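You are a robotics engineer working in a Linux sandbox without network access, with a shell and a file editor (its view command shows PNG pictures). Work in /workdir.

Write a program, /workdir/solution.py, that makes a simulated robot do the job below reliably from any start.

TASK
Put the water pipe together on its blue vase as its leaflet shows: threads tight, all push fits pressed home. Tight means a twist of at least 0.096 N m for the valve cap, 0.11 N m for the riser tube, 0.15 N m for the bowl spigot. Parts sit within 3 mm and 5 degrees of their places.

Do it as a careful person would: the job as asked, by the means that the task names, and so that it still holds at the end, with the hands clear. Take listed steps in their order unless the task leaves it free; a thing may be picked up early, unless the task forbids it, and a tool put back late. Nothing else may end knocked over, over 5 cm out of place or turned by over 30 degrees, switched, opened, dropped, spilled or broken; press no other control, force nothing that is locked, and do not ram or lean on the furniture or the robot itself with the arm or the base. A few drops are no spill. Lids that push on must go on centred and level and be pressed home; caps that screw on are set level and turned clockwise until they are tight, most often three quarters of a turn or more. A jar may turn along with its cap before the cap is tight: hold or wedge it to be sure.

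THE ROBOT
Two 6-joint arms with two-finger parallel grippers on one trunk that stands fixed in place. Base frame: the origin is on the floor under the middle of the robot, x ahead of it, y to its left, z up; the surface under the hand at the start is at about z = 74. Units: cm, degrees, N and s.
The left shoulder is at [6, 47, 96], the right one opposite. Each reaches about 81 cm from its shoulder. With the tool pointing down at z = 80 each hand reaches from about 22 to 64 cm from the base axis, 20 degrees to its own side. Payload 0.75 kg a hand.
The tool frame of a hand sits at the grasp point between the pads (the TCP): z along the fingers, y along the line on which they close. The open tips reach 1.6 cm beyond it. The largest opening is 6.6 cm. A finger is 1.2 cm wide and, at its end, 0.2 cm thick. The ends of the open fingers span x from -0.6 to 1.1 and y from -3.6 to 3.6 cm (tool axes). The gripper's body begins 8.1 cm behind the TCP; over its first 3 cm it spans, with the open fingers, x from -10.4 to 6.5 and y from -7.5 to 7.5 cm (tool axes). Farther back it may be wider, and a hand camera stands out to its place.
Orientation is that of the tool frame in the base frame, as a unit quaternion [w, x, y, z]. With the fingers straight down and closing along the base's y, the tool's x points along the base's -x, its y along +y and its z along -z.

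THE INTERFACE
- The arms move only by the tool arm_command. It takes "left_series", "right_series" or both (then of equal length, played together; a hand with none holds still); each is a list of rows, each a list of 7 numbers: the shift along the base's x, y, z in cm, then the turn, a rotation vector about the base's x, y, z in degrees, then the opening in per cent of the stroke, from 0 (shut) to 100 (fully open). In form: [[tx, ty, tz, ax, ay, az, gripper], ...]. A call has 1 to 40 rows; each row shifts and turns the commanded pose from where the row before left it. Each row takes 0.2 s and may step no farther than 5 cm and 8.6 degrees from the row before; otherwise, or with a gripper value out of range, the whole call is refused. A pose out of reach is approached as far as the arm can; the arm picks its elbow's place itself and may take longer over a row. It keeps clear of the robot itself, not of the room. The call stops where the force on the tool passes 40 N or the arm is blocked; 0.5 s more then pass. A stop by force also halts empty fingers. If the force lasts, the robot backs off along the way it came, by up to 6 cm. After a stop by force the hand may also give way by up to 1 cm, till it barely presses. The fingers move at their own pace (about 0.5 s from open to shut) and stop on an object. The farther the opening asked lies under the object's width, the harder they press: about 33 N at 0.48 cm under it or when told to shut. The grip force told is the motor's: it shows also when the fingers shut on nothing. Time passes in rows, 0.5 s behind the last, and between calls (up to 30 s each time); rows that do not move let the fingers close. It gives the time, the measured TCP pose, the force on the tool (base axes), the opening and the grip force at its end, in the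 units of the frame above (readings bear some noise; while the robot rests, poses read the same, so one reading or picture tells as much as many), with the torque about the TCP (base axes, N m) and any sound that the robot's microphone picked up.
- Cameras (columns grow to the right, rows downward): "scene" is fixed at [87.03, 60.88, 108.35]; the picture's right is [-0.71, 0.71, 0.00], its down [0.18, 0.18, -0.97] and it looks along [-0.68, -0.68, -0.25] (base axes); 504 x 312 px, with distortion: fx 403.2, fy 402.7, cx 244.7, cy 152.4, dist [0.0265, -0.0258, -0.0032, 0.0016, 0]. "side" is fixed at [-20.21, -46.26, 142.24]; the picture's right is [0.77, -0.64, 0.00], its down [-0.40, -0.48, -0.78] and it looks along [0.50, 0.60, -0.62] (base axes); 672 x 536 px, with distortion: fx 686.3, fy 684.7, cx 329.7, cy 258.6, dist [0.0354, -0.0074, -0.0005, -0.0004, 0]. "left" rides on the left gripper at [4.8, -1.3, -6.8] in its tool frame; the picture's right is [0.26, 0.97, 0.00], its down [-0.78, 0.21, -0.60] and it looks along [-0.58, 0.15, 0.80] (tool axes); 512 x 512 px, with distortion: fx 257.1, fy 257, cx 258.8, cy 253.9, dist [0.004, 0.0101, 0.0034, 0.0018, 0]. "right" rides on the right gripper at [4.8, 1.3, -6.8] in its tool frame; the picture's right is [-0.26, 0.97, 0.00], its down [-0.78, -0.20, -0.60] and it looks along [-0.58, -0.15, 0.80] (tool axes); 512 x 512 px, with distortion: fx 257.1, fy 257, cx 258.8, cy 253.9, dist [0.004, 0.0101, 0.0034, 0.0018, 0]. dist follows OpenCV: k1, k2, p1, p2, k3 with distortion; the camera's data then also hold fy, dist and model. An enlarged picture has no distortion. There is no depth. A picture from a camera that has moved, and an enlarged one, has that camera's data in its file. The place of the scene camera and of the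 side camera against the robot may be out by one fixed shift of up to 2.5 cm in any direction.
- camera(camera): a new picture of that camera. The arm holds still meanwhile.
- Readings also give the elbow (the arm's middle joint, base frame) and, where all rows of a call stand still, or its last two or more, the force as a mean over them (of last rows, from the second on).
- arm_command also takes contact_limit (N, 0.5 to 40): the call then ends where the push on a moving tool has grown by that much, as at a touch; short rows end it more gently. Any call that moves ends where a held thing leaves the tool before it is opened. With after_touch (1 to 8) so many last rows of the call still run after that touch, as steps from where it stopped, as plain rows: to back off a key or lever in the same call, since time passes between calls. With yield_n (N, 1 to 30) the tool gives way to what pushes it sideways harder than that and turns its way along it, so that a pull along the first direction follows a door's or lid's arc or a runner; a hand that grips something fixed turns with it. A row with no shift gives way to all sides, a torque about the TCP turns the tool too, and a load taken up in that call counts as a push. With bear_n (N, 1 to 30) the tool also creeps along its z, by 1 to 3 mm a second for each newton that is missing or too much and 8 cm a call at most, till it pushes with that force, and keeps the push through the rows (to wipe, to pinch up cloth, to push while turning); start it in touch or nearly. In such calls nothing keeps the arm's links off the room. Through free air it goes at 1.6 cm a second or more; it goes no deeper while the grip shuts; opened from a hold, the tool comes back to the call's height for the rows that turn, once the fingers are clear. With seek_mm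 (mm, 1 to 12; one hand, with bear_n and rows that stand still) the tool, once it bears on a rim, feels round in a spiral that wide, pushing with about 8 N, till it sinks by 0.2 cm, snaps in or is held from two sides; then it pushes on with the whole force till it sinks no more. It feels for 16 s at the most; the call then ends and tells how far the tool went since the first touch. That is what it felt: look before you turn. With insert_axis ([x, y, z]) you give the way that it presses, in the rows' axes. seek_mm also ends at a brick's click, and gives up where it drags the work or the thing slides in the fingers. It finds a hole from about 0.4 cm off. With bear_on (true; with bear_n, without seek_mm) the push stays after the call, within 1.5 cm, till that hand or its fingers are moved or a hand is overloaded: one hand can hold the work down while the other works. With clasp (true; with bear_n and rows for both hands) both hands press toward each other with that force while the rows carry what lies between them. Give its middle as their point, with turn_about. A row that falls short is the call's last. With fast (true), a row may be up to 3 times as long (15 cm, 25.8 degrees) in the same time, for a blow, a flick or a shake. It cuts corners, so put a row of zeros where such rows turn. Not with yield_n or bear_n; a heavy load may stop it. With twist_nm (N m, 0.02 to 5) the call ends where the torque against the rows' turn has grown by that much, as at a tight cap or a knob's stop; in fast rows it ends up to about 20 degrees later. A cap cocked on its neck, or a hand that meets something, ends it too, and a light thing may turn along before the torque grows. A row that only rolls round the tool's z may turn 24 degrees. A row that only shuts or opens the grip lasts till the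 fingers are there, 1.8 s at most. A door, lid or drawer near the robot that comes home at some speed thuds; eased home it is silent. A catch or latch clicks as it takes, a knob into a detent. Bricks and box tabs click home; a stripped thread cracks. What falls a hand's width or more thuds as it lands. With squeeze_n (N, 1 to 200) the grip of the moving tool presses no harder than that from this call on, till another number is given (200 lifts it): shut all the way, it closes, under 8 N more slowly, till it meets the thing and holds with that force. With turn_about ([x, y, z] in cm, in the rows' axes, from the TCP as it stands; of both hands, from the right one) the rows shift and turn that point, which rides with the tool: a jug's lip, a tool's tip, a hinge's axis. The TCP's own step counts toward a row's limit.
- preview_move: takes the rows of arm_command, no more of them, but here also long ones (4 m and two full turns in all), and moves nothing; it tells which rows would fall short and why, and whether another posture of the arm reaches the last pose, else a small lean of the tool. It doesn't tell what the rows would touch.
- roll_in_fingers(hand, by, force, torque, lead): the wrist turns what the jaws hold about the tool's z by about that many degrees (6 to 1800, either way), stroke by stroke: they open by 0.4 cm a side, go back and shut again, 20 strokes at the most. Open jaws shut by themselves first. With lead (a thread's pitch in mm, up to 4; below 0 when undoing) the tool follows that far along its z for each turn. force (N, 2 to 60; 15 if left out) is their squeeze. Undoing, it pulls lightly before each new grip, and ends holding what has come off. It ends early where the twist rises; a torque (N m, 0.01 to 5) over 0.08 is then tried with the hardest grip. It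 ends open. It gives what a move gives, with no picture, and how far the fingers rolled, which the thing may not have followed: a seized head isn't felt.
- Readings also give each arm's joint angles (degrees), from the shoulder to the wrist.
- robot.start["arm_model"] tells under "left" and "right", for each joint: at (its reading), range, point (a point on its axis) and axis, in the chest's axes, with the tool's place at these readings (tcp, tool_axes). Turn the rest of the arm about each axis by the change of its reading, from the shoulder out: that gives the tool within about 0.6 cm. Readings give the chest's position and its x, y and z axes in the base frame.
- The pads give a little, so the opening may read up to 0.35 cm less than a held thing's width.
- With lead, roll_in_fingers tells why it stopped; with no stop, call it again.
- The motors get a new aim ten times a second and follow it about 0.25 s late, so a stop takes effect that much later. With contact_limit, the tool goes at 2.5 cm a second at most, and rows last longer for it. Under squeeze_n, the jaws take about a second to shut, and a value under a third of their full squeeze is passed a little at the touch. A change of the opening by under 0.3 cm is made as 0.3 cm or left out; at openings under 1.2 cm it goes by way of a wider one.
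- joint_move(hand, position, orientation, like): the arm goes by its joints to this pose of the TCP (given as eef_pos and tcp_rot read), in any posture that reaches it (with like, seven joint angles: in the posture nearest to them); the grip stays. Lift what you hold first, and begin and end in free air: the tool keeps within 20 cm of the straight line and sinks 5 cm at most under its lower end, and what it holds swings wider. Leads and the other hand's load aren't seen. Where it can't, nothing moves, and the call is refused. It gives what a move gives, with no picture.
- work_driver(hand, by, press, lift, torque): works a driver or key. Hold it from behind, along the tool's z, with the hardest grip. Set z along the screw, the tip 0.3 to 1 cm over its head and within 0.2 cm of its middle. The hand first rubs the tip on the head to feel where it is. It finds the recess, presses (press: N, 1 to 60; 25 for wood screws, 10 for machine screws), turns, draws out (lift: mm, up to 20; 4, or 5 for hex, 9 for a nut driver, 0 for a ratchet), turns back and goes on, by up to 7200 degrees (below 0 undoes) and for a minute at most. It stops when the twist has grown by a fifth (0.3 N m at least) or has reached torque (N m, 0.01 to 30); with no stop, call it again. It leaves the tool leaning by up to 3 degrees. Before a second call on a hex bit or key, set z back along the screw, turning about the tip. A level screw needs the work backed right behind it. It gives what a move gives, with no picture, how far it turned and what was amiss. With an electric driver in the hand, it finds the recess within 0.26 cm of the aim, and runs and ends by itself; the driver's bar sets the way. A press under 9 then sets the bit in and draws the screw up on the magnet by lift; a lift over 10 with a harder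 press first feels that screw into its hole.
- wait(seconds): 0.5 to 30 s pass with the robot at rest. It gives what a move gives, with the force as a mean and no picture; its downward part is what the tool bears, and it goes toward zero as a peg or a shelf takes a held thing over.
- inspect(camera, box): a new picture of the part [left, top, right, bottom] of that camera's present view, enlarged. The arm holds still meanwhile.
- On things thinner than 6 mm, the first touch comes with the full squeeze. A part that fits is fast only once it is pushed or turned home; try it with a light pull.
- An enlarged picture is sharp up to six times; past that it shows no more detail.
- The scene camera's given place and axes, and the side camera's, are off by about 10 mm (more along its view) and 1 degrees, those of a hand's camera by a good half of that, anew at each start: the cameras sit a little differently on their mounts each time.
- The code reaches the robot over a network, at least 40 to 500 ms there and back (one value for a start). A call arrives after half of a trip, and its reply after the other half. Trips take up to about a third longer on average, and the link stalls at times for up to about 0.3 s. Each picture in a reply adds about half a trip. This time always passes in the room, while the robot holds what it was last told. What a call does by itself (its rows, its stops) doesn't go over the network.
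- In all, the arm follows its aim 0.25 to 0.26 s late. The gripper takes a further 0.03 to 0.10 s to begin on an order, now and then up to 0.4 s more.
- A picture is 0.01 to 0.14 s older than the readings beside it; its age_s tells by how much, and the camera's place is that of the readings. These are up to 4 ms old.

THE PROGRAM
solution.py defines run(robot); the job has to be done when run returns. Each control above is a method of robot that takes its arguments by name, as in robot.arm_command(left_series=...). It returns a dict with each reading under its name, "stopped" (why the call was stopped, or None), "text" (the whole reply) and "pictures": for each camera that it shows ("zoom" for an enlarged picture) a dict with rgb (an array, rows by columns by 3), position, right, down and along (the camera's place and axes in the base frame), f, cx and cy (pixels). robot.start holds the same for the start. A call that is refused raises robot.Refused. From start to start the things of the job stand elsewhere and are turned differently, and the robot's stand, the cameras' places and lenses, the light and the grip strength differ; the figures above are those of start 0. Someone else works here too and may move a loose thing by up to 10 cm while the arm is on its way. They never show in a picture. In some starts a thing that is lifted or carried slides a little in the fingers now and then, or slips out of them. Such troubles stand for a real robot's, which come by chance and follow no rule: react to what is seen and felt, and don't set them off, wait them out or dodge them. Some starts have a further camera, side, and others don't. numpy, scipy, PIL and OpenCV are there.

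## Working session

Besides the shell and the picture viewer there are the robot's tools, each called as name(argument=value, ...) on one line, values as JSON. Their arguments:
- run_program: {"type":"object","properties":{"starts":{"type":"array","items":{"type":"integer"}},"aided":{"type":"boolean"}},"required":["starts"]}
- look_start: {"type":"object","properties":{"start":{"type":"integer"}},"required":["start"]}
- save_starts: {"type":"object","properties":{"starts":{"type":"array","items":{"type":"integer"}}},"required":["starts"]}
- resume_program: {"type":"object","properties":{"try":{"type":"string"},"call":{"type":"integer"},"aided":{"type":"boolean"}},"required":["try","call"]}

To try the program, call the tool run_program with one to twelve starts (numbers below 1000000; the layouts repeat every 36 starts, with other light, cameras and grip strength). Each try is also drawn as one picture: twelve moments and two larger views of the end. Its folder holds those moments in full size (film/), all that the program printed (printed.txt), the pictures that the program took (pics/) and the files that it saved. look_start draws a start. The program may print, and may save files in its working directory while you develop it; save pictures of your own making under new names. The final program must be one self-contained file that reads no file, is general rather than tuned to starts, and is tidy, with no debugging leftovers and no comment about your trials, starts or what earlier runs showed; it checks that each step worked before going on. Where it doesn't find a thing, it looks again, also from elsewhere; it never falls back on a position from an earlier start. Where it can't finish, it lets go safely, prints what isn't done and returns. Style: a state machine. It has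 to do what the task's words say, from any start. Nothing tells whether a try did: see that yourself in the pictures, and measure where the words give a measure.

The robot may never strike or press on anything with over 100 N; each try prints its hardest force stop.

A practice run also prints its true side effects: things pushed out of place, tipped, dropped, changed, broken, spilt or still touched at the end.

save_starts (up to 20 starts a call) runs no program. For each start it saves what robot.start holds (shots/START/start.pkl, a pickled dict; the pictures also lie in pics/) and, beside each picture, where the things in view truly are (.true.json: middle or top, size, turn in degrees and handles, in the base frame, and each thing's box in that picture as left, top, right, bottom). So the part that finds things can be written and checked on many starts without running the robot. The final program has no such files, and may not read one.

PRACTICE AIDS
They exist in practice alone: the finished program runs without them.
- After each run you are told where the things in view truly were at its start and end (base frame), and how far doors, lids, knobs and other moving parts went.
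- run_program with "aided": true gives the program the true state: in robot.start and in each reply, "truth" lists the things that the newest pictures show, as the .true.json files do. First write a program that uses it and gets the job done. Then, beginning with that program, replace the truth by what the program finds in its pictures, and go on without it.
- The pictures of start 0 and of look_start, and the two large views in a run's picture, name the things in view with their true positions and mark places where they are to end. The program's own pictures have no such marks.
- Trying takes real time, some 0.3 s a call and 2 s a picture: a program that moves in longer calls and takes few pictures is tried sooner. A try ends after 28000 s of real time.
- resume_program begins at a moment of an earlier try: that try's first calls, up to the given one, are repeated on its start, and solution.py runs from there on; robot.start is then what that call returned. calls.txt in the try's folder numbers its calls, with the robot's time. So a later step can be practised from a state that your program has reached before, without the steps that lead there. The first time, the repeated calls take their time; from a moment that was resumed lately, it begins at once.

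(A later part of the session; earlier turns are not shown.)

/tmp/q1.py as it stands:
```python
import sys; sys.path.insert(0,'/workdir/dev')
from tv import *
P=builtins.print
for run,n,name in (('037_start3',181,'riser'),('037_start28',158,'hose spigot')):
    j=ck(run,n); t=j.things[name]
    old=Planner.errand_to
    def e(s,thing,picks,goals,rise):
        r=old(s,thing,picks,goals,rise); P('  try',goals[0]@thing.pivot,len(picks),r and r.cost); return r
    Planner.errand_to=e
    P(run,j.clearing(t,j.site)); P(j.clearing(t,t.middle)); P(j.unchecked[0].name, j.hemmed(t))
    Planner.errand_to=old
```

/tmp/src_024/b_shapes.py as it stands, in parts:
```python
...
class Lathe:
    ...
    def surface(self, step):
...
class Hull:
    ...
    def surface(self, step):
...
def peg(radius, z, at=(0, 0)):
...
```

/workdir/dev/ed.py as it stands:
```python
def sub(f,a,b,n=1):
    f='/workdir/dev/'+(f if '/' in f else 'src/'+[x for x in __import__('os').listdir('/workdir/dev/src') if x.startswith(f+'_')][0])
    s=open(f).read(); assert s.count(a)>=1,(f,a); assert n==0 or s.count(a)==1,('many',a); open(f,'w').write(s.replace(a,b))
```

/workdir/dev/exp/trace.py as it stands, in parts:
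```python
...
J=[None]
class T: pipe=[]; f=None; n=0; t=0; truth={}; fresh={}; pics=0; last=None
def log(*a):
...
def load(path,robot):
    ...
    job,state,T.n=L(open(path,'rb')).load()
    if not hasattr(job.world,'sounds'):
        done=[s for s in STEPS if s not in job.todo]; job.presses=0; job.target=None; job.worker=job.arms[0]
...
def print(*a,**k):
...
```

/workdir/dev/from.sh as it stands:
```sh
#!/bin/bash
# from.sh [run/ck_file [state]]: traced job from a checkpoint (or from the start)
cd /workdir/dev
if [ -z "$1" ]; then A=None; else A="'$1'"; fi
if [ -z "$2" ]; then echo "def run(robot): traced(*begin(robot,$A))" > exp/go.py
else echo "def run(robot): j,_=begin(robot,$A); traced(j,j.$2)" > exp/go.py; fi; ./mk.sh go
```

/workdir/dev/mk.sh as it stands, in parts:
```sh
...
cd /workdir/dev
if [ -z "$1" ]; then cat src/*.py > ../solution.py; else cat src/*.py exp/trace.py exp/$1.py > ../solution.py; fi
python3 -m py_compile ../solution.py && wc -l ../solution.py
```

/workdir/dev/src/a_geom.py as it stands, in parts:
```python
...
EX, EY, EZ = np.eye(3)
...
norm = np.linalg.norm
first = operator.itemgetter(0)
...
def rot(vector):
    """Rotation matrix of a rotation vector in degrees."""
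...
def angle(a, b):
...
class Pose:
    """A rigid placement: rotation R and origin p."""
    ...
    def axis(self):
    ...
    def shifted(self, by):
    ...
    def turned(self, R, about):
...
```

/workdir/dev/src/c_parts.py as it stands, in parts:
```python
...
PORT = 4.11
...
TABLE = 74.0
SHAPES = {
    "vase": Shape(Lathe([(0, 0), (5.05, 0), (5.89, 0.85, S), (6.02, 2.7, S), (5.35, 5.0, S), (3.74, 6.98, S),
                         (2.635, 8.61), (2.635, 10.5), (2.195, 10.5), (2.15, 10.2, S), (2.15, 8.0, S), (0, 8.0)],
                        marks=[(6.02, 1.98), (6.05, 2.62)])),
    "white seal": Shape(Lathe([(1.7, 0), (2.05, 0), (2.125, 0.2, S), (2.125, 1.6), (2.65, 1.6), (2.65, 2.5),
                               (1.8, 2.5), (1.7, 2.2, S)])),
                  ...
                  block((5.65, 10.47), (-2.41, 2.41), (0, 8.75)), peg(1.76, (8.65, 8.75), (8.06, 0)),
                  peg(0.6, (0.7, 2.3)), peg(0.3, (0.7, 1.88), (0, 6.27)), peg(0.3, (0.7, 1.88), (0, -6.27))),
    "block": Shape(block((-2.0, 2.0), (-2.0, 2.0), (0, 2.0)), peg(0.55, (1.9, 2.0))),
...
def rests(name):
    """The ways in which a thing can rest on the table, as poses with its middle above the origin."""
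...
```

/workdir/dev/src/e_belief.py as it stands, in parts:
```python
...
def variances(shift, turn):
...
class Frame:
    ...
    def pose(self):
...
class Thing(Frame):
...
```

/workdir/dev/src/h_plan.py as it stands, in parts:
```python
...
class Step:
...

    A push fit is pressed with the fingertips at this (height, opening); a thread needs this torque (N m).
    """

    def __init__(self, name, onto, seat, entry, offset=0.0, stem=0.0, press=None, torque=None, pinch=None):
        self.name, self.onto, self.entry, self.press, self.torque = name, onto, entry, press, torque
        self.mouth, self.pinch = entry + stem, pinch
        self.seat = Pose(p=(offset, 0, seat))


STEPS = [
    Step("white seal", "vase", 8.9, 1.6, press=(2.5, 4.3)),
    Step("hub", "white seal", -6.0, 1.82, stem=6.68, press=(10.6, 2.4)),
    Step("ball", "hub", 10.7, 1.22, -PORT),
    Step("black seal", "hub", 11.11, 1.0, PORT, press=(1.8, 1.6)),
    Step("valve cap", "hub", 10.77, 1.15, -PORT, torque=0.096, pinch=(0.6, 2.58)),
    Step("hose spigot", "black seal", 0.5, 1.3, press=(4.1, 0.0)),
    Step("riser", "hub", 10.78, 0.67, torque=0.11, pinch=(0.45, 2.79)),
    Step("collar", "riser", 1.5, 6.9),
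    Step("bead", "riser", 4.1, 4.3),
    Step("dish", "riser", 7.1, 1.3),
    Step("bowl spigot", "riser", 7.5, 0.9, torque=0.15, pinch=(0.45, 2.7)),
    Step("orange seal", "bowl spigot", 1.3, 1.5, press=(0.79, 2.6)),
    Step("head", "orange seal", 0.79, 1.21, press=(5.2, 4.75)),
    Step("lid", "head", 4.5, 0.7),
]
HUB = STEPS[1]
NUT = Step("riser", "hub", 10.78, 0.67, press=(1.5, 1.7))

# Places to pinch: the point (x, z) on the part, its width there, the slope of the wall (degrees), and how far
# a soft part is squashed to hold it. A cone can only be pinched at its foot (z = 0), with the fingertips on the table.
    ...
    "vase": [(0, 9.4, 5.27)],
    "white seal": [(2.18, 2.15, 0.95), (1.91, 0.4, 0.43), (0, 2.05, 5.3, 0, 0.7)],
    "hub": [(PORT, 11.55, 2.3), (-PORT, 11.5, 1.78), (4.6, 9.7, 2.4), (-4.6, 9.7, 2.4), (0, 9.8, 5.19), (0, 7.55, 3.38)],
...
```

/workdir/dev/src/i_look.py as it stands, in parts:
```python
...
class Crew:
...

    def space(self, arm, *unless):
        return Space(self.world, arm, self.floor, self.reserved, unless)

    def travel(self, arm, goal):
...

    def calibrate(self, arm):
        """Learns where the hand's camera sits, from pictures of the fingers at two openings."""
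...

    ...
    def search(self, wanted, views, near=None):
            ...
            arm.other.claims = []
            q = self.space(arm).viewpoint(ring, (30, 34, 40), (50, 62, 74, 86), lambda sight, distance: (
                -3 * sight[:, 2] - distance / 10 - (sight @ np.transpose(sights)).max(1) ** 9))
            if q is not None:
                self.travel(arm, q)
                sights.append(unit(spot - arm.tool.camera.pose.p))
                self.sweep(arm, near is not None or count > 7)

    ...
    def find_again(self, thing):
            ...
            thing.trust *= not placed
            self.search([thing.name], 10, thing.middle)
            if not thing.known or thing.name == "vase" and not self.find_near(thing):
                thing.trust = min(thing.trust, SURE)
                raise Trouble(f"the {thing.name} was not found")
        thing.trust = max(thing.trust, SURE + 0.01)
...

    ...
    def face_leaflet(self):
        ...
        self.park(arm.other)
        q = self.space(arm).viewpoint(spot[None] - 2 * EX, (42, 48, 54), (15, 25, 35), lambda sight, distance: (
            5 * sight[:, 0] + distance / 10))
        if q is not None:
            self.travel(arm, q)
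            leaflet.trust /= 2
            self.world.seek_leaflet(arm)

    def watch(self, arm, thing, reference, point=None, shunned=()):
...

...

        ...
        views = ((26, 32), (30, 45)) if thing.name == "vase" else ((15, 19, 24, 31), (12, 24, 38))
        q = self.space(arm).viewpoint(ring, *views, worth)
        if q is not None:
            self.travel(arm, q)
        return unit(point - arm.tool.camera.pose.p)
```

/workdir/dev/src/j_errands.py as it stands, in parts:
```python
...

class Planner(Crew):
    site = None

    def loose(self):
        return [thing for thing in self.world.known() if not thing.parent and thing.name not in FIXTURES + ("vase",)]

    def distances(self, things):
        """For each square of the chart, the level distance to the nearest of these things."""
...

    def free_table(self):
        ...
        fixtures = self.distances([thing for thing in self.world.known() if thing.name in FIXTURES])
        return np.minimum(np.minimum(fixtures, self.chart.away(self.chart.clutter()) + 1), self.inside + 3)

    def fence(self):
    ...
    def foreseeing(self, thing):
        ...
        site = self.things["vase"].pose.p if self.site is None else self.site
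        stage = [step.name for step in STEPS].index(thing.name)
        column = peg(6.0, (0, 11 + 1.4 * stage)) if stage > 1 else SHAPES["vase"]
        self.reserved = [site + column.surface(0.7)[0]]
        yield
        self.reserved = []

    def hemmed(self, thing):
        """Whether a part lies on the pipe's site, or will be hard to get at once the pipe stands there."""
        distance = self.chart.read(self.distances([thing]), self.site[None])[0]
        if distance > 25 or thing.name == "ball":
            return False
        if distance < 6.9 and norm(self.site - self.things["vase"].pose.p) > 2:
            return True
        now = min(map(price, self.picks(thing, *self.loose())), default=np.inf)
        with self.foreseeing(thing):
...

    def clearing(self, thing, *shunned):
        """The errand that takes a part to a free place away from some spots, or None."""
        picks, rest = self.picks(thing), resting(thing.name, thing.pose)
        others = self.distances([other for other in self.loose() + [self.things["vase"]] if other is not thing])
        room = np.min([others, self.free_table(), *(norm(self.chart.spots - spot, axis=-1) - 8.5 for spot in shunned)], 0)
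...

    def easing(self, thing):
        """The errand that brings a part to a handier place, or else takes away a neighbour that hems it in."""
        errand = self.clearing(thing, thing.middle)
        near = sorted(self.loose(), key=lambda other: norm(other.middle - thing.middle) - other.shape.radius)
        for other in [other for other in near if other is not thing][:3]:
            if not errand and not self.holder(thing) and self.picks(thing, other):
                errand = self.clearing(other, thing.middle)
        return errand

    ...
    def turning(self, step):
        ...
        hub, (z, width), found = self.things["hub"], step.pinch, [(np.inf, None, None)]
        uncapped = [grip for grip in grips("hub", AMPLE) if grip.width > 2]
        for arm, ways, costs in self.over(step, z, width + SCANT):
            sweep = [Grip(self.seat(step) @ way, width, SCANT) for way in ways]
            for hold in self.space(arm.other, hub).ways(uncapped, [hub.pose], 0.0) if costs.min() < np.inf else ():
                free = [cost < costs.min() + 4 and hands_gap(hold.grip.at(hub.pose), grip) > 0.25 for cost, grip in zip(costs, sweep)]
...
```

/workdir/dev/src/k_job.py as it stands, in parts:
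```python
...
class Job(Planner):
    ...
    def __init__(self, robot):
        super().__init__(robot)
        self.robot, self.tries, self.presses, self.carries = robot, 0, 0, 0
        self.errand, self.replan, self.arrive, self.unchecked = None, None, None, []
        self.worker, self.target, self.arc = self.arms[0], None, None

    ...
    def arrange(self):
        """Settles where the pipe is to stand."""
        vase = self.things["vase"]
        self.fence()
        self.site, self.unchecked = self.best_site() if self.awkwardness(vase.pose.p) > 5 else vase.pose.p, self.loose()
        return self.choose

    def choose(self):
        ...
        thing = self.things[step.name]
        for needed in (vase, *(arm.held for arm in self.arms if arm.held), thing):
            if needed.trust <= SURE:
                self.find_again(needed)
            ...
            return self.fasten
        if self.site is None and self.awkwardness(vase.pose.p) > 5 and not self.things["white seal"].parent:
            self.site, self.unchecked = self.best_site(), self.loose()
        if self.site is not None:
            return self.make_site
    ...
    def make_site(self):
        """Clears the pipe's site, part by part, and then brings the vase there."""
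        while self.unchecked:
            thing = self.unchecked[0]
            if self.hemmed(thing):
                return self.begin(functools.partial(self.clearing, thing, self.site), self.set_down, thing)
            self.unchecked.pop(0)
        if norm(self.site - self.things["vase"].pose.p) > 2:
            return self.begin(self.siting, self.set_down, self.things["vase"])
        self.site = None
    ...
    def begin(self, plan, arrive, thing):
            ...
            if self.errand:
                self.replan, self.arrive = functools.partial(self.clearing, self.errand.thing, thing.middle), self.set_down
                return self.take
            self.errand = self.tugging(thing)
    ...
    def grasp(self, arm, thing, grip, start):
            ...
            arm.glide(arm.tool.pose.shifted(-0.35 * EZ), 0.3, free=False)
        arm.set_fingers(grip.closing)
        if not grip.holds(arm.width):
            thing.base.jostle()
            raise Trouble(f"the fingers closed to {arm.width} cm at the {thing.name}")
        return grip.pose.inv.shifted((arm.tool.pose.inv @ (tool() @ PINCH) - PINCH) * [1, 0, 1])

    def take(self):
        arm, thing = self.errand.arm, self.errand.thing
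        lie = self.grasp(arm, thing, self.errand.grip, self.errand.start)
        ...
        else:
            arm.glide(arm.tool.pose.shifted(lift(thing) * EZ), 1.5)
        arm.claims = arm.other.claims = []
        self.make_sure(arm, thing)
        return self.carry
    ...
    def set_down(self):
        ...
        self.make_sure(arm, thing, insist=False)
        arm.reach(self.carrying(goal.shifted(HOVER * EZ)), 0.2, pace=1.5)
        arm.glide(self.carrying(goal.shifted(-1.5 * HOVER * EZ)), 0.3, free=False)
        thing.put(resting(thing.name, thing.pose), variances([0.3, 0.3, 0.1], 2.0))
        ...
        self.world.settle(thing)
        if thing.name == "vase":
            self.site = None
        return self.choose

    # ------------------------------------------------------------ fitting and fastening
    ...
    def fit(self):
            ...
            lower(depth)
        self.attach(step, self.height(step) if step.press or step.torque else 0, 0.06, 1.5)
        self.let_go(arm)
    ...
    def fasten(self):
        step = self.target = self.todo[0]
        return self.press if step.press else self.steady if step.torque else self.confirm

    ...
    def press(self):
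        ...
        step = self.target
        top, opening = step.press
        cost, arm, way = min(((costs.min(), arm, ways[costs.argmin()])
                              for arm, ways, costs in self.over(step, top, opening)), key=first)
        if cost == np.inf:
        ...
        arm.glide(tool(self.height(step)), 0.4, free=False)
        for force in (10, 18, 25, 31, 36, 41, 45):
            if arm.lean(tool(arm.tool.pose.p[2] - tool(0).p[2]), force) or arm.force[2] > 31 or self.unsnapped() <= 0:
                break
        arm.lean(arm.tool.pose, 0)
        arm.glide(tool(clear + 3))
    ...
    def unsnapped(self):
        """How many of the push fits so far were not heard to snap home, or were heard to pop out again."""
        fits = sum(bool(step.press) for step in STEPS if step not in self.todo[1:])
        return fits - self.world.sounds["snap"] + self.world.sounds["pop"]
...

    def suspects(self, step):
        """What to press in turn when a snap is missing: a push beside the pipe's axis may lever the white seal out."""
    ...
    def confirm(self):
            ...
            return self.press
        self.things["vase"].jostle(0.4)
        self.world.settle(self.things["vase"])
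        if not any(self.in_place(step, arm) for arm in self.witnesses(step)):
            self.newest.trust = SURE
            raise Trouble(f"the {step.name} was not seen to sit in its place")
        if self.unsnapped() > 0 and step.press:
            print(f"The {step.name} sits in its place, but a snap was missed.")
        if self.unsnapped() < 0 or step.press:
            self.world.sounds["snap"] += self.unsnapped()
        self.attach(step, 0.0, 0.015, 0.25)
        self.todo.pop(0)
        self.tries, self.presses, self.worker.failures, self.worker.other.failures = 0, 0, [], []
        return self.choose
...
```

View /tmp/t.png

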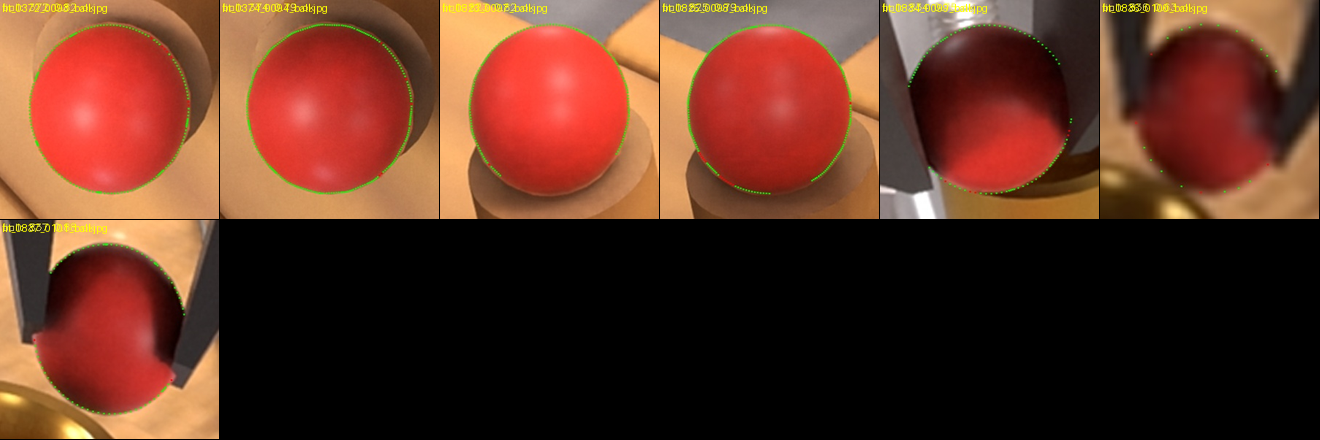

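```bash
cd /workdir/dev; rm -rf /tmp/src_bak2; cp -r src /tmp/src_bak2; cat > /tmp/e1.py <<'E'
import sys; sys.path.insert(0,'/workdir/dev')
from ed import sub
# --- steps: every part on the axis can be pressed
sub('h','''    A push fit is pressed with the fingertips at this (height, opening); a thread needs this torque (N m).
    """

    def __init__(self, name, onto, seat, entry, offset=0.0, stem=0.0, press=None, torque=None, pinch=None):
        self.name, self.onto, self.entry, self.press, self.torque = name, onto, entry, press, torque
        self.mouth, self.pinch = entry + stem, pinch
''','''    The fingertips can press on the part at a (height, opening), and a push fit then snaps home.
    A thread is turned by a pinch at a (height, width) and needs a torque (N m).
    """

    def __init__(self, name, onto, seat, entry, offset=0.0, stem=0.0, press=None, snaps=False, torque=None, pinch=None):
        self.name, self.onto, self.entry, self.mouth = name, onto, entry, entry + stem
        self.press, self.snaps, self.torque, self.pinch = press, snaps, torque, pinch
''')
s=open('/workdir/dev/src/h_plan.py').read()
a=s.index('STEPS = ['); b=s.index('# Places to pinch')
s=s[:a]+'''STEPS = [
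    Step("white seal", "vase", 8.9, 1.6, press=(2.5, 4.3), snaps=True),
    Step("hub", "white seal", -6.0, 1.82, stem=6.68, press=(10.6, 2.4), snaps=True),
    Step("ball", "hub", 10.7, 1.22, -PORT),
    Step("black seal", "hub", 11.11, 1.0, PORT, press=(1.8, 1.6), snaps=True),
    Step("valve cap", "hub", 10.77, 1.15, -PORT, torque=0.096, pinch=(0.6, 2.58)),
    Step("hose spigot", "black seal", 0.5, 1.3, press=(4.1, 0.0), snaps=True),
    Step("riser", "hub", 10.78, 0.67, press=(1.5, 1.7), torque=0.11, pinch=(0.45, 2.79)),
    Step("collar", "riser", 1.5, 6.9, press=(2.6, 1.5)),
    Step("bead", "riser", 4.1, 4.3, press=(3.0, 1.55)),
    Step("dish", "riser", 7.1, 1.3, press=(0.26, 1.6)),
    Step("bowl spigot", "riser", 7.5, 0.9, press=(1.3, 2.05), torque=0.15, pinch=(0.45, 2.7)),
    Step("orange seal", "bowl spigot", 1.3, 1.5, press=(0.79, 2.6), snaps=True),
    Step("head", "orange seal", 0.79, 1.21, press=(5.2, 4.75), snaps=True),
    Step("lid", "head", 4.5, 0.7, press=(1.6, 2.5)),
]
HUB, OFF_AXIS = STEPS[1], STEPS[2:6]

'''+s[b:]
open('/workdir/dev/src/h_plan.py','w').write(s)
sub('h','''(1.91, 0.4, 0.43), (0, 2.05, 5.3, 0, 0.7)],''','''(1.91, 0.4, 0.43)],''')
sub('c','peg(0.6, (0.7, 2.3))','peg(0.7, (0.7, 2.2))')

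# --- viewpoints keep above strays
sub('i','''    def space(self, arm, *unless):
        return Space(self.world, arm, self.floor, self.reserved, unless)
''','''    def space(self, arm, *unless, headroom=0.0):
        return Space(self.world, arm, max(self.floor, TABLE + headroom), self.reserved, unless)
''')
sub('i','''    def calibrate(self, arm):''','''    def go_see(self, arm, *view):
        """Takes an arm to the best viewpoint, if there is one, high enough to clear parts that may have strayed."""
        q = self.space(arm, headroom=4.0).viewpoint(*view)
        if q is not None:
            self.travel(arm, q)
        return q is not None

    def calibrate(self, arm):''')
sub('i','''            q = self.space(arm).viewpoint(ring, (30, 34, 40), (50, 62, 74, 86), lambda sight, distance: (
                -3 * sight[:, 2] - distance / 10 - (sight @ np.transpose(sights)).max(1) ** 9))
            if q is not None:
                self.travel(arm, q)
''','''            if self.go_see(arm, ring, (30, 34, 40), (50, 62, 74, 86), lambda sight, distance: (
                    -3 * sight[:, 2] - distance / 10 - (sight @ np.transpose(sights)).max(1) ** 9)):
''')
sub('i','''        q = self.space(arm).viewpoint(spot[None] - 2 * EX, (42, 48, 54), (15, 25, 35), lambda sight, distance: (
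            5 * sight[:, 0] + distance / 10))
        if q is not None:
            self.travel(arm, q)
''','''        if self.go_see(arm, spot[None] - 2 * EX, (42, 48, 54), (15, 25, 35), lambda sight, distance: (
                5 * sight[:, 0] + distance / 10)):
''')
sub('i','''        q = self.space(arm).viewpoint(ring, *views, worth)
        if q is not None:
            self.travel(arm, q)
''','''        self.go_see(arm, ring, *views, worth)
''')
sub('i','''            self.search([thing.name], 10, thing.middle)
            if not thing.known or thing.name == "vase" and not self.find_near(thing):
                thing.trust = min(thing.trust, SURE)
''','''            self.search([thing.name], 10, thing.middle if thing.sightings else None)
            if not thing.known or thing.name == "vase" and not self.find_near(thing):
                thing.trust, thing.sightings = min(thing.trust, SURE), thing.sightings * bool(placed)
''')
sub('i','self.sweep(arm, near is not None or count > 7)','self.sweep(arm, len(wanted) == 1 or count > 7)')

# --- errands
sub('j','''class Planner(Crew):
    site = None
''','''class Planner(Crew):
    """Chooses the pipe's site, places to put parts down, and the hands and grips that take them there."""

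    def __init__(self, robot):
        super().__init__(robot)
        self.site, self.inside, self.bumps = None, None, []
''')
sub('j','''        return np.minimum(np.minimum(fixtures, self.chart.away(self.chart.clutter()) + 1), self.inside + 3)
''','''        bumps = [norm((self.chart.spots - bump)[..., :2], axis=-1) for bump in self.bumps]
        return np.min([fixtures, self.chart.away(self.chart.clutter()) + 1, self.inside + 3, *bumps], 0)
''')
sub('j','''        stage = [step.name for step in STEPS].index(thing.name)
        column = peg(6.0, (0, 11 + 1.4 * stage)) if stage > 1 else SHAPES["vase"]
        self.reserved = [site + column.surface(0.7)[0]]
''','''        stages = [stage for stage, step in enumerate(STEPS) if step.name == thing.name]
        columns = [peg(6.0, (0, 11 + 1.4 * stage)) if stage > 1 else SHAPES["vase"] for stage in stages]
        self.reserved = [site + column.surface(0.7)[0] for column in columns]
''')
sub('j','''    def hemmed(self, thing):
        """Whether a part lies on the pipe's site, or will be hard to get at once the pipe stands there."""
        distance = self.chart.read(self.distances([thing]), self.site[None])[0]
        if distance > 25 or thing.name == "ball":
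            return False
        if distance < 6.9 and norm(self.site - self.things["vase"].pose.p) > 2:
            return True
''','''    def sited(self):
        vase = self.things["vase"].pose
        return norm(self.site - vase.p) < 2 and angle(vase.axis, EZ) < 3

    def on_site(self, thing):
        return not self.sited() and self.chart.read(self.distances([thing]), self.site[None])[0] < 6.9

    def hemmed(self, thing):
        """Whether a part will be hard to get at once the pipe stands on its site."""
        if norm(thing.middle - self.site) > 25 + thing.shape.radius or thing.name == "ball":
            return False
''')
sub('j','''        """The errand that takes a part to a free place away from some spots, or None."""
        picks, rest = self.picks(thing), resting(thing.name, thing.pose)
''','''        """The errand that takes a part to a free place away from the site and from some other spots, or None."""
        picks = self.picks(thing)
        if not picks:
            return None
        rest = resting(thing.name, min(picks, key=first).pose)
        shunned += (self.site,) * (self.site is not None and thing.name != "vase")
''')
sub('j','''        errand = self.clearing(thing, thing.middle)
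        near = sorted(self.loose(), key=lambda other: norm(other.middle - thing.middle) - other.shape.radius)
        for other in [other for other in near if other is not thing][:3]:
            if not errand and not self.holder(thing) and self.picks(thing, other):
                errand = self.clearing(other, thing.middle)
''','''        errand, count = self.clearing(thing, thing.middle), len(self.picks(thing))
        near = sorted(self.loose(), key=lambda other: norm(other.middle - thing.middle) - other.shape.radius)
        for other in [other for other in near if other.name not in (thing.name, "ball")][:3]:
            if not errand and len(self.picks(thing, other)) > 2 * count:
                errand = self.clearing(other, thing.middle, other.middle)
''')

# --- job
sub('k','''        self.robot, self.tries, self.presses, self.carries = robot, 0, 0, 0
        self.errand, self.replan, self.arrive, self.unchecked = None, None, None, []
''','''        self.robot, self.tries, self.carries, self.pressed, self.mended = robot, 0, 0, [], 0
        self.errand, self.replan, self.arrive, self.checks = None, None, None, collections.Counter()
''')
sub('k','''        self.site, self.unchecked = self.best_site() if self.awkwardness(vase.pose.p) > 5 else vase.pose.p, self.loose()
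''','''        self.site = self.best_site() if self.awkwardness(vase.pose.p) > 5 else vase.pose.p
''')
sub('k','''        for needed in (vase, *(arm.held for arm in self.arms if arm.held), thing):
''','''        seen_once = [self.things[each.name] for each in self.todo if self.things[each.name].sightings]
        for needed in (vase, *(arm.held for arm in self.arms if arm.held), *seen_once, thing):
''')
sub('k','''        if self.site is None and self.awkwardness(vase.pose.p) > 5 and not self.things["white seal"].parent:
            self.site, self.unchecked = self.best_site(), self.loose()
''','''        if self.site is None and not self.things["white seal"].parent and (
                self.awkwardness(vase.pose.p) > 5 and not self.checks["vase"] or angle(vase.pose.axis, EZ) > 3):
            self.site = self.best_site()
''')
sub('k','''        """Clears the pipe's site, part by part, and then brings the vase there."""
        while self.unchecked:
            thing = self.unchecked[0]
            if self.hemmed(thing):
                return self.begin(functools.partial(self.clearing, thing, self.site), self.set_down, thing)
            self.unchecked.pop(0)
        if norm(self.site - self.things["vase"].pose.p) > 2:
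''','''        """Clears the pipe's site and its surroundings, part by part, and then brings the vase there."""
        for thing in self.loose():
            plan = functools.partial(self.clearing, thing)
            self.checks[thing.name] += 1
            if self.on_site(thing) or self.checks[thing.name] < 4 and self.hemmed(thing) and (plan() or not self.picks(thing)):
                return self.begin(plan, self.set_down, thing)
            self.checks[thing.name] = 4
        if not self.sited():
''')
sub('k','''        vase = self.things["vase"]
        return self.errand_to(vase, self.picks(vase), [Pose(p=self.site) @ spin for spin in SPINS], 7.0)
''','''        vase = self.things["vase"]
        if any(norm((bump - self.site)[:2]) < 2 for bump in self.bumps):
            return None
        return self.errand_to(vase, self.picks(vase), [Pose(p=self.site) @ spin for spin in SPINS], 7.0)
''')
sub('k','''                self.replan, self.arrive = functools.partial(self.clearing, self.errand.thing, thing.middle), self.set_down
''','''                eased = self.errand.thing
                self.replan, self.arrive = functools.partial(self.clearing, eased, thing.middle, eased.middle), self.set_down
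''')
sub('k','''        arm.set_fingers(grip.closing)
        if not grip.holds(arm.width):
''','''        arm.set_fingers(grip.closing)
        for rise in (0.15, 0.25, 0.35):
            if thing.name == "ball" and arm.width > grip.width - 0.06:  # The fingers have met its post, which is wider.
                arm.set_fingers(grip.opening)
                arm.reach(tool().shifted(rise * EZ), 0.05)
                arm.set_fingers(grip.closing)
        if not grip.holds(arm.width):
''')
sub('k','''        else:
            arm.glide(arm.tool.pose.shifted(lift(thing) * EZ), 1.5)
''','''        elif arm.glide(arm.tool.pose.shifted(lift(thing) * EZ), 1.5, free=False):
            thing.put(self.errand.start, variances(0.4, 4.0))
            thing.trust, arm.held = SURE, None
            raise Trouble(f"the {thing.name} did not come up")
''')
sub('k','''        arm.reach(self.carrying(goal.shifted(HOVER * EZ)), 0.2, pace=1.5)
''','''        self.bumps.append(thing.middle)
        arm.reach(self.carrying(goal.shifted(HOVER * EZ)), 0.2, pace=1.5)
''')
sub('k','''        if thing.name == "vase":
            self.site = None
        return self.choose
''','''        if thing.name != "vase" or angle(thing.pose.axis, EZ) < 3:
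            self.bumps.pop()
        if thing.name == "vase":
            self.checks["vase"], self.site = self.site is not None and self.sited(), None
        return self.choose
''')
sub('k','if step.press or step.torque else 0','if step.snaps or step.torque else 0')
sub('k','return self.press if step.press else','return self.press if step.snaps else')
sub('k','''        top, opening = step.press
''','''        top, opening = step.press
        self.pressed.append(step)
''')
sub('k','''        for force in (10, 18, 25, 31, 36, 41, 45):
''','''        if step not in OFF_AXIS:
            self.mended = self.world.sounds["pop"]
        snaps = self.world.sounds["snap"]
        for force in (10, 18, 25, 31, 36, 41, 45):
''')
sub('k','''force) or arm.force[2] > 31 or self.unsnapped() <= 0:
                break
''','''force) or arm.force[2] > 31:
                break
            if self.world.sounds["snap"] > snaps and self.unsnapped() <= 0:
                break
''')
sub('k','fits = sum(bool(step.press) for step in STEPS if step not in self.todo[1:])','fits = sum(step.snaps for step in STEPS if step not in self.todo[1:])')
s=open('/workdir/dev/src/k_job.py').read()
a=s.index('    def suspects('); b=s.index('        self.things["vase"].jostle(0.4)\n        self.world.settle(self.things["vase"])\n        if not any(self.in_place')
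s=s[:a]+'''    def suspect(self, step):
        """The part to press next, if any. A push beside the pipe's axis can lever the white seal out, with a pop."""
        fitted = STEPS[:STEPS.index(step) + 1]
        if self.world.sounds["pop"] > self.mended and len(self.pressed) < 12:
            return [each for each in fitted if each not in OFF_AXIS][-1]
        beside = [each for each in fitted if each in OFF_AXIS and each.snaps and not self.things["dish"].parent]
        for each in [step] + beside[-1:]:
            if self.unsnapped() > 0 and each.snaps and self.pressed.count(each) < (3 if each is step else 1):
                return each
        return None

    def confirm(self):
        step = self.todo[0]
        self.target = self.suspect(step)
        if self.target:
            return self.press
'''+s[b:]
open('/workdir/dev/src/k_job.py','w').write(s)
sub('k','''        if self.unsnapped() > 0 and step.press:
            print(f"The {step.name} sits in its place, but a snap was missed.")
        if self.unsnapped() < 0 or step.press:
            self.world.sounds["snap"] += self.unsnapped()
''','''        if self.unsnapped() > 0:
            print(f"The {step.name} sits in its place, but one of the push fits was not heard to snap home.")
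        self.world.sounds["snap"] += self.unsnapped()
''')
sub('k','self.tries, self.presses, self.worker.failures, self.worker.other.failures = 0, 0, [], []','self.tries, self.pressed, self.worker.failures, self.worker.other.failures = 0, [], [], []')
sub('exp/trace.py','''    if not hasattr(job.world,'sounds'):''','''    for k,v in dict(site=None,bumps=[],pressed=[],mended=job.world.sounds['pop'],checks=collections.Counter()).items(): job.__dict__.setdefault(k,v)
    if not hasattr(job.world,'sounds'):''')
E
python3 /tmp/e1.py && ./mk.sh && ./from.sh && time ./d36
```

```text
2722 ../solution.py
2836 ../solution.py
Still running in the background as job /tmp/bash_jobs.1000/715f80f2fd82 (pid 20256).
```

```bash
cd /workdir/dev; while [ ! -f /tmp/bash_jobs.1000/715f80f2fd82/rc ]; do sleep 5; done; cat /tmp/bash_jobs.1000/715f80f2fd82/stdout
```

```text
2722 ../solution.py
2836 ../solution.py
0 47s [ 34. -15.] down 4 tug 0 offer 1 ['hose spigot 16', 'collar 14'] []
1 33s [36. 11.] down 2 tug 0 offer 0 [] []
2 48s [42. 17.] down 0 tug 0 offer 1 [] []
3 77s [ 47. -21.] down 2 tug 1 offer 3 ['riser 38', 'riser 22'] []
4 31s [32. 11.] down 2 tug 0 offer 2 ['riser 15'] []
5 36s [ 40. -11.] down 2 tug 0 offer 1 ['valve cap 20'] []
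6 45s [ 41. -14.] down 0 tug 0 offer 1 [] []
7 34s [ 40. -11.] down 2 tug 0 offer 0 [] []
8 64s [ 48. -21.] down 1 tug 0 offer 2 ['riser 19', 'riser 17'] []
9 59s [ 45. -17.] down 3 tug 0 offer 4 ['hub 14'] []
10 55s [ 39. -11.] down 2 tug 1 offer 0 ['hub 19', 'riser 16'] []
11 43s [36. -8.] down 2 tug 0 offer 1 ['valve cap 21'] []
12 37s [45. -2.] down 2 tug 0 offer 1 ['riser 18'] [('Not done: white seal, hub, ball, black seal, valve cap, hose spigot, r', 1)]
13 40s [ 42. -13.] down 1 tug 0 offer 0 [] []
14 55s [33. -6.] down 3 tug 0 offer 1 [] []
15 55s [ 44. -16.] down 2 tug 0 offer 0 ['hub 16'] []
16 37s [ 39. -11.] down 4 tug 0 offer 0 ['collar 17'] []
17 42s [33. 12.] down 2 tug 1 offer 0 ['hose spigot 15'] []
18 42s [32. 14.] down 2 tug 0 offer 1 [] []
19 44s [ 41. -13.] down 3 tug 0 offer 1 ['hub 25'] []
20 91s [ 44. -16.] down 2 tug 1 offer 1 [] []
21 13s [ 46. -12.] down 0 tug 0 offer 1 ['hose spigot 18'] [('Not done: white seal, hub, ball, black seal, valve cap, hose spigot, r', 1)]
22 41s [ 41. -13.] down 3 tug 0 offer 1 [] []
23 49s [ 40. -14.] down 3 tug 0 offer 1 ['riser 15'] []
24 36s [ 41. -14.] down 0 tug 0 offer 0 ['valve cap 20'] []
25 52s [35. -8.] down 2 tug 0 offer 1 [] []
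26 39s [ 37. -11.] down 2 tug 0 offer 1 ['valve cap 16'] []
27 64s [37. 14.] down 2 tug 1 offer 3 ['hub 38', 'hub 14', 'hose spigot 16'] [("In 'take': the left arm found no clear way.", 1)]
28 46s [38.  8.] down 2 tug 0 offer 0 [] []
29 35s [40. 16.] down 4 tug 0 offer 0 ['hub 17', 'riser 17'] []
30 59s [30. -6.] down 2 tug 0 offer 1 [] []
31 67s [38. -9.] down 3 tug 0 offer 2 [] []
32 33s [ 38. -11.] down 2 tug 0 offer 0 [] []
33 42s [ 41. -12.] down 1 tug 0 offer 0 ['hub 16', 'collar 14'] []
34 41s [ 41. -12.] down 3 tug 0 offer 0 [] []
35 39s [ 39. -10.] down 2 tug 0 offer 0 ['white seal 15', 'hub 15'] []
```

```bash
cd /workdir/dev; for s in 12 21; do echo == $s; grep "STATE\|ERRAND\|In '" /tmp/dry_$s.txt | cut -c1-140 | tail -14; done; grep "ERRAND.*white" /tmp/dry_*.txt | awk '{if($6+0>9) print}' | cut -c1-120
```

```text
== 12
17 ERRAND right head 2.75 [34.  10.  74.3] [-0.    4.55] tilts 36.0 36.0
17 STATE set_down white seal 0s cpu 29 109M
23 STATE choose white seal 0s cpu 30 109M
23 STATE make_site white seal 0s cpu 30 109M
23 ERRAND right riser 18.56 [30.36  1.51 96.02] [0. 3.] tilts 47.17 97.66
23 STATE take white seal 0s cpu 36 109M
29 STATE carry white seal 0s cpu 36 109M
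29 ERRAND right riser 8.4 [30.36  1.51 96.02] [-0.  3.] tilts 47.17 97.66
29 STATE offer white seal 0s cpu 37 109M
30 ERRAND left riser 5.72 [55.46 19.14 75.89] [0. 1.] tilts 97.66 15.08
30 STATE take white seal 0s cpu 37 109M
37 STATE carry white seal 0s cpu 37 109M
37 STATE give_up white seal 0s cpu 37 109M
37 STATE finish white seal 0s cpu 37 109M
== 21
0 STATE arrange white seal 0s cpu 1 104M
0 STATE choose white seal 0s cpu 1 104M
0 STATE make_site white seal 0s cpu 1 104M
0 ERRAND right hose spigot 18.59 [25.    0.43 94.07] [0.   3.35] tilts 18.66 89.0
0 STATE take white seal 0s cpu 13 110M
6 STATE carry white seal 0s cpu 13 110M
6 ERRAND right hose spigot 8.65 [25.    0.43 94.07] [0.   3.35] tilts 18.66 89.0
6 STATE offer white seal 0s cpu 14 110M
7 ERRAND left hose spigot 6.09 [36.45 12.45 75.24] [0.  1.7] tilts 89.0 42.24
7 STATE take white seal 0s cpu 14 110M
14 STATE carry white seal 0s cpu 14 110M
14 STATE give_up white seal 0s cpu 14 110M
14 STATE finish white seal 0s cpu 14 110M
/tmp/dry_24.txt:0 ERRAND right white seal 12.53 fit [2.18 2.15] tilts 30.0 30.0
/tmp/dry_35.txt:787 ERRAND left white seal 15.29 fit [2.18 2.15] tilts 30.0 30.0
```

```bash
cd /workdir/dev; cat > /tmp/e2.py <<'E'
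import sys; sys.path.insert(0,'/workdir/dev')
from ed import sub
s=open('/workdir/dev/src/j_errands.py').read()
a=s.index('    def clearing('); b=s.index('    def easing(')
s=s[:a]+'''    def free_places(self, thing, shunned):
        """Spots with room for a part, away from the site and from some other spots, the handiest first."""
        shunned += (self.site,) * (self.site is not None and thing.name != "vase")
        others = self.distances([other for other in self.loose() + [self.things["vase"]] if other is not thing])
        room = np.min([others, self.free_table(), *(norm(self.chart.spots - spot, axis=-1) - 8.5 for spot in shunned)], 0)
        cost = 12 / np.clip(room - footprint(thing), 0.01, 4.0) + (np.maximum(self.spans(self.chart.spots)[0] - 50, 0) / 4) ** 2
        cost += norm(self.chart.spots - thing.middle, axis=-1) / 15
        while cost.min() < 40:
            spot = self.chart.spots[np.unravel_index(cost.argmin(), cost.shape)]
            cost[norm(self.chart.spots - spot, axis=-1) < 4] = np.inf
            yield spot

    def clearing(self, thing, *shunned):
        """The errand that takes a part to a free place, or None."""
        picks = self.picks(thing)
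        choice = put_downs(thing.name, min(picks, key=first).grip) if picks else []
        for rest in choice[:2 if thing.name in LONG or thing.parent else 1]:
            for spot in itertools.islice(self.free_places(thing, shunned), 8):
                moved = rest.shifted((spot - rest @ thing.pivot) * [1, 1, 0] + HOVER * EZ)
                with self.foreseeing(thing):
                    errand = self.errand_to(thing, picks, [moved.turned(spin.R, spot) for spin in SPINS], 4.0)
                if errand:
                    return errand
        return None

'''+s[b:]
s=s.replace('''class Planner(Crew):''','''def put_downs(name, grip):
    """The poses in which a part can be put down with a grip, those that leave it upright and the hand above it first."""
    def slant(pose):
        return (pose @ grip.pose).axis[2] - 0.6 * pose.axis[2]

    return sorted((min((resting(name, rest @ Pose(rot(EZ * spin))) for spin in range(0, 360, 5)), key=slant)
                   for rest in rests(name)), key=slant)


class Planner(Crew):''')
open('/workdir/dev/src/j_errands.py','w').write(s)
sub('j','uncapped = [grip for grip in grips("hub", AMPLE) if grip.width > 2]','beside_ports = [grip for grip in grips("hub", AMPLE) if grip.width > 2.35]')
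sub('j','ways(uncapped,','ways(beside_ports,')
sub('exp/trace.py','''            return r
        return call''','''            if r.get('heard'): T.noise=2
            if T.noise and name in('camera','inspect') and T.fresh: T.noise-=1; log('  Z',*[f"{n[:5]} {t['foot_top_z'][0]}/{t['centre'][2]}/{t['foot_top_z'][1]}" for n,t in T.fresh.items() if t['centre'][2]>82])
            return r
        return call''')
sub('exp/trace.py','class T: pipe=[];','class T: noise=0; pipe=[];')
E
python3 /tmp/e2.py && ./from.sh && time ./d36 12 21 3 9 23 31; python3 /tmp/q1.py
```

```text
2849 ../solution.py
3 67s [ 47. -21.] down 2 tug 1 offer 3 ['riser 38', 'riser 22'] []
9 57s [ 45. -17.] down 3 tug 0 offer 4 ['hub 14'] []
12 70s [ 41. -12.] down 6 tug 0 offer 1 ['riser 16', 'hub 14'] []
21 41s [ 41. -13.] down 2 tug 0 offer 1 ['hose spigot 17'] []
23 48s [ 40. -14.] down 3 tug 0 offer 1 ['riser 15'] []
31 65s [38. -9.] down 3 tug 0 offer 2 [] []
  try [ 62.   -26.    75.27] 22 16.023041063946714
037_start3 <ck.Errand object at 0x7ff73794aea0>
  try [ 62.   -26.    75.27] 22 16.023041063946714
<ck.Errand object at 0x7ff737eefc50>
riser True
  try [28.   19.   75.24] 31 3.7494089042886722
037_start28 <ck.Errand object at 0x7ff74c501950>
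  try [ 31.   -12.    75.24] 31 6.683007294242463
<ck.Errand object at 0x7ff7379e5cd0>
hose spigot True
real	3m13.555s
user	5m53.345s
sys	0m0.347s
```

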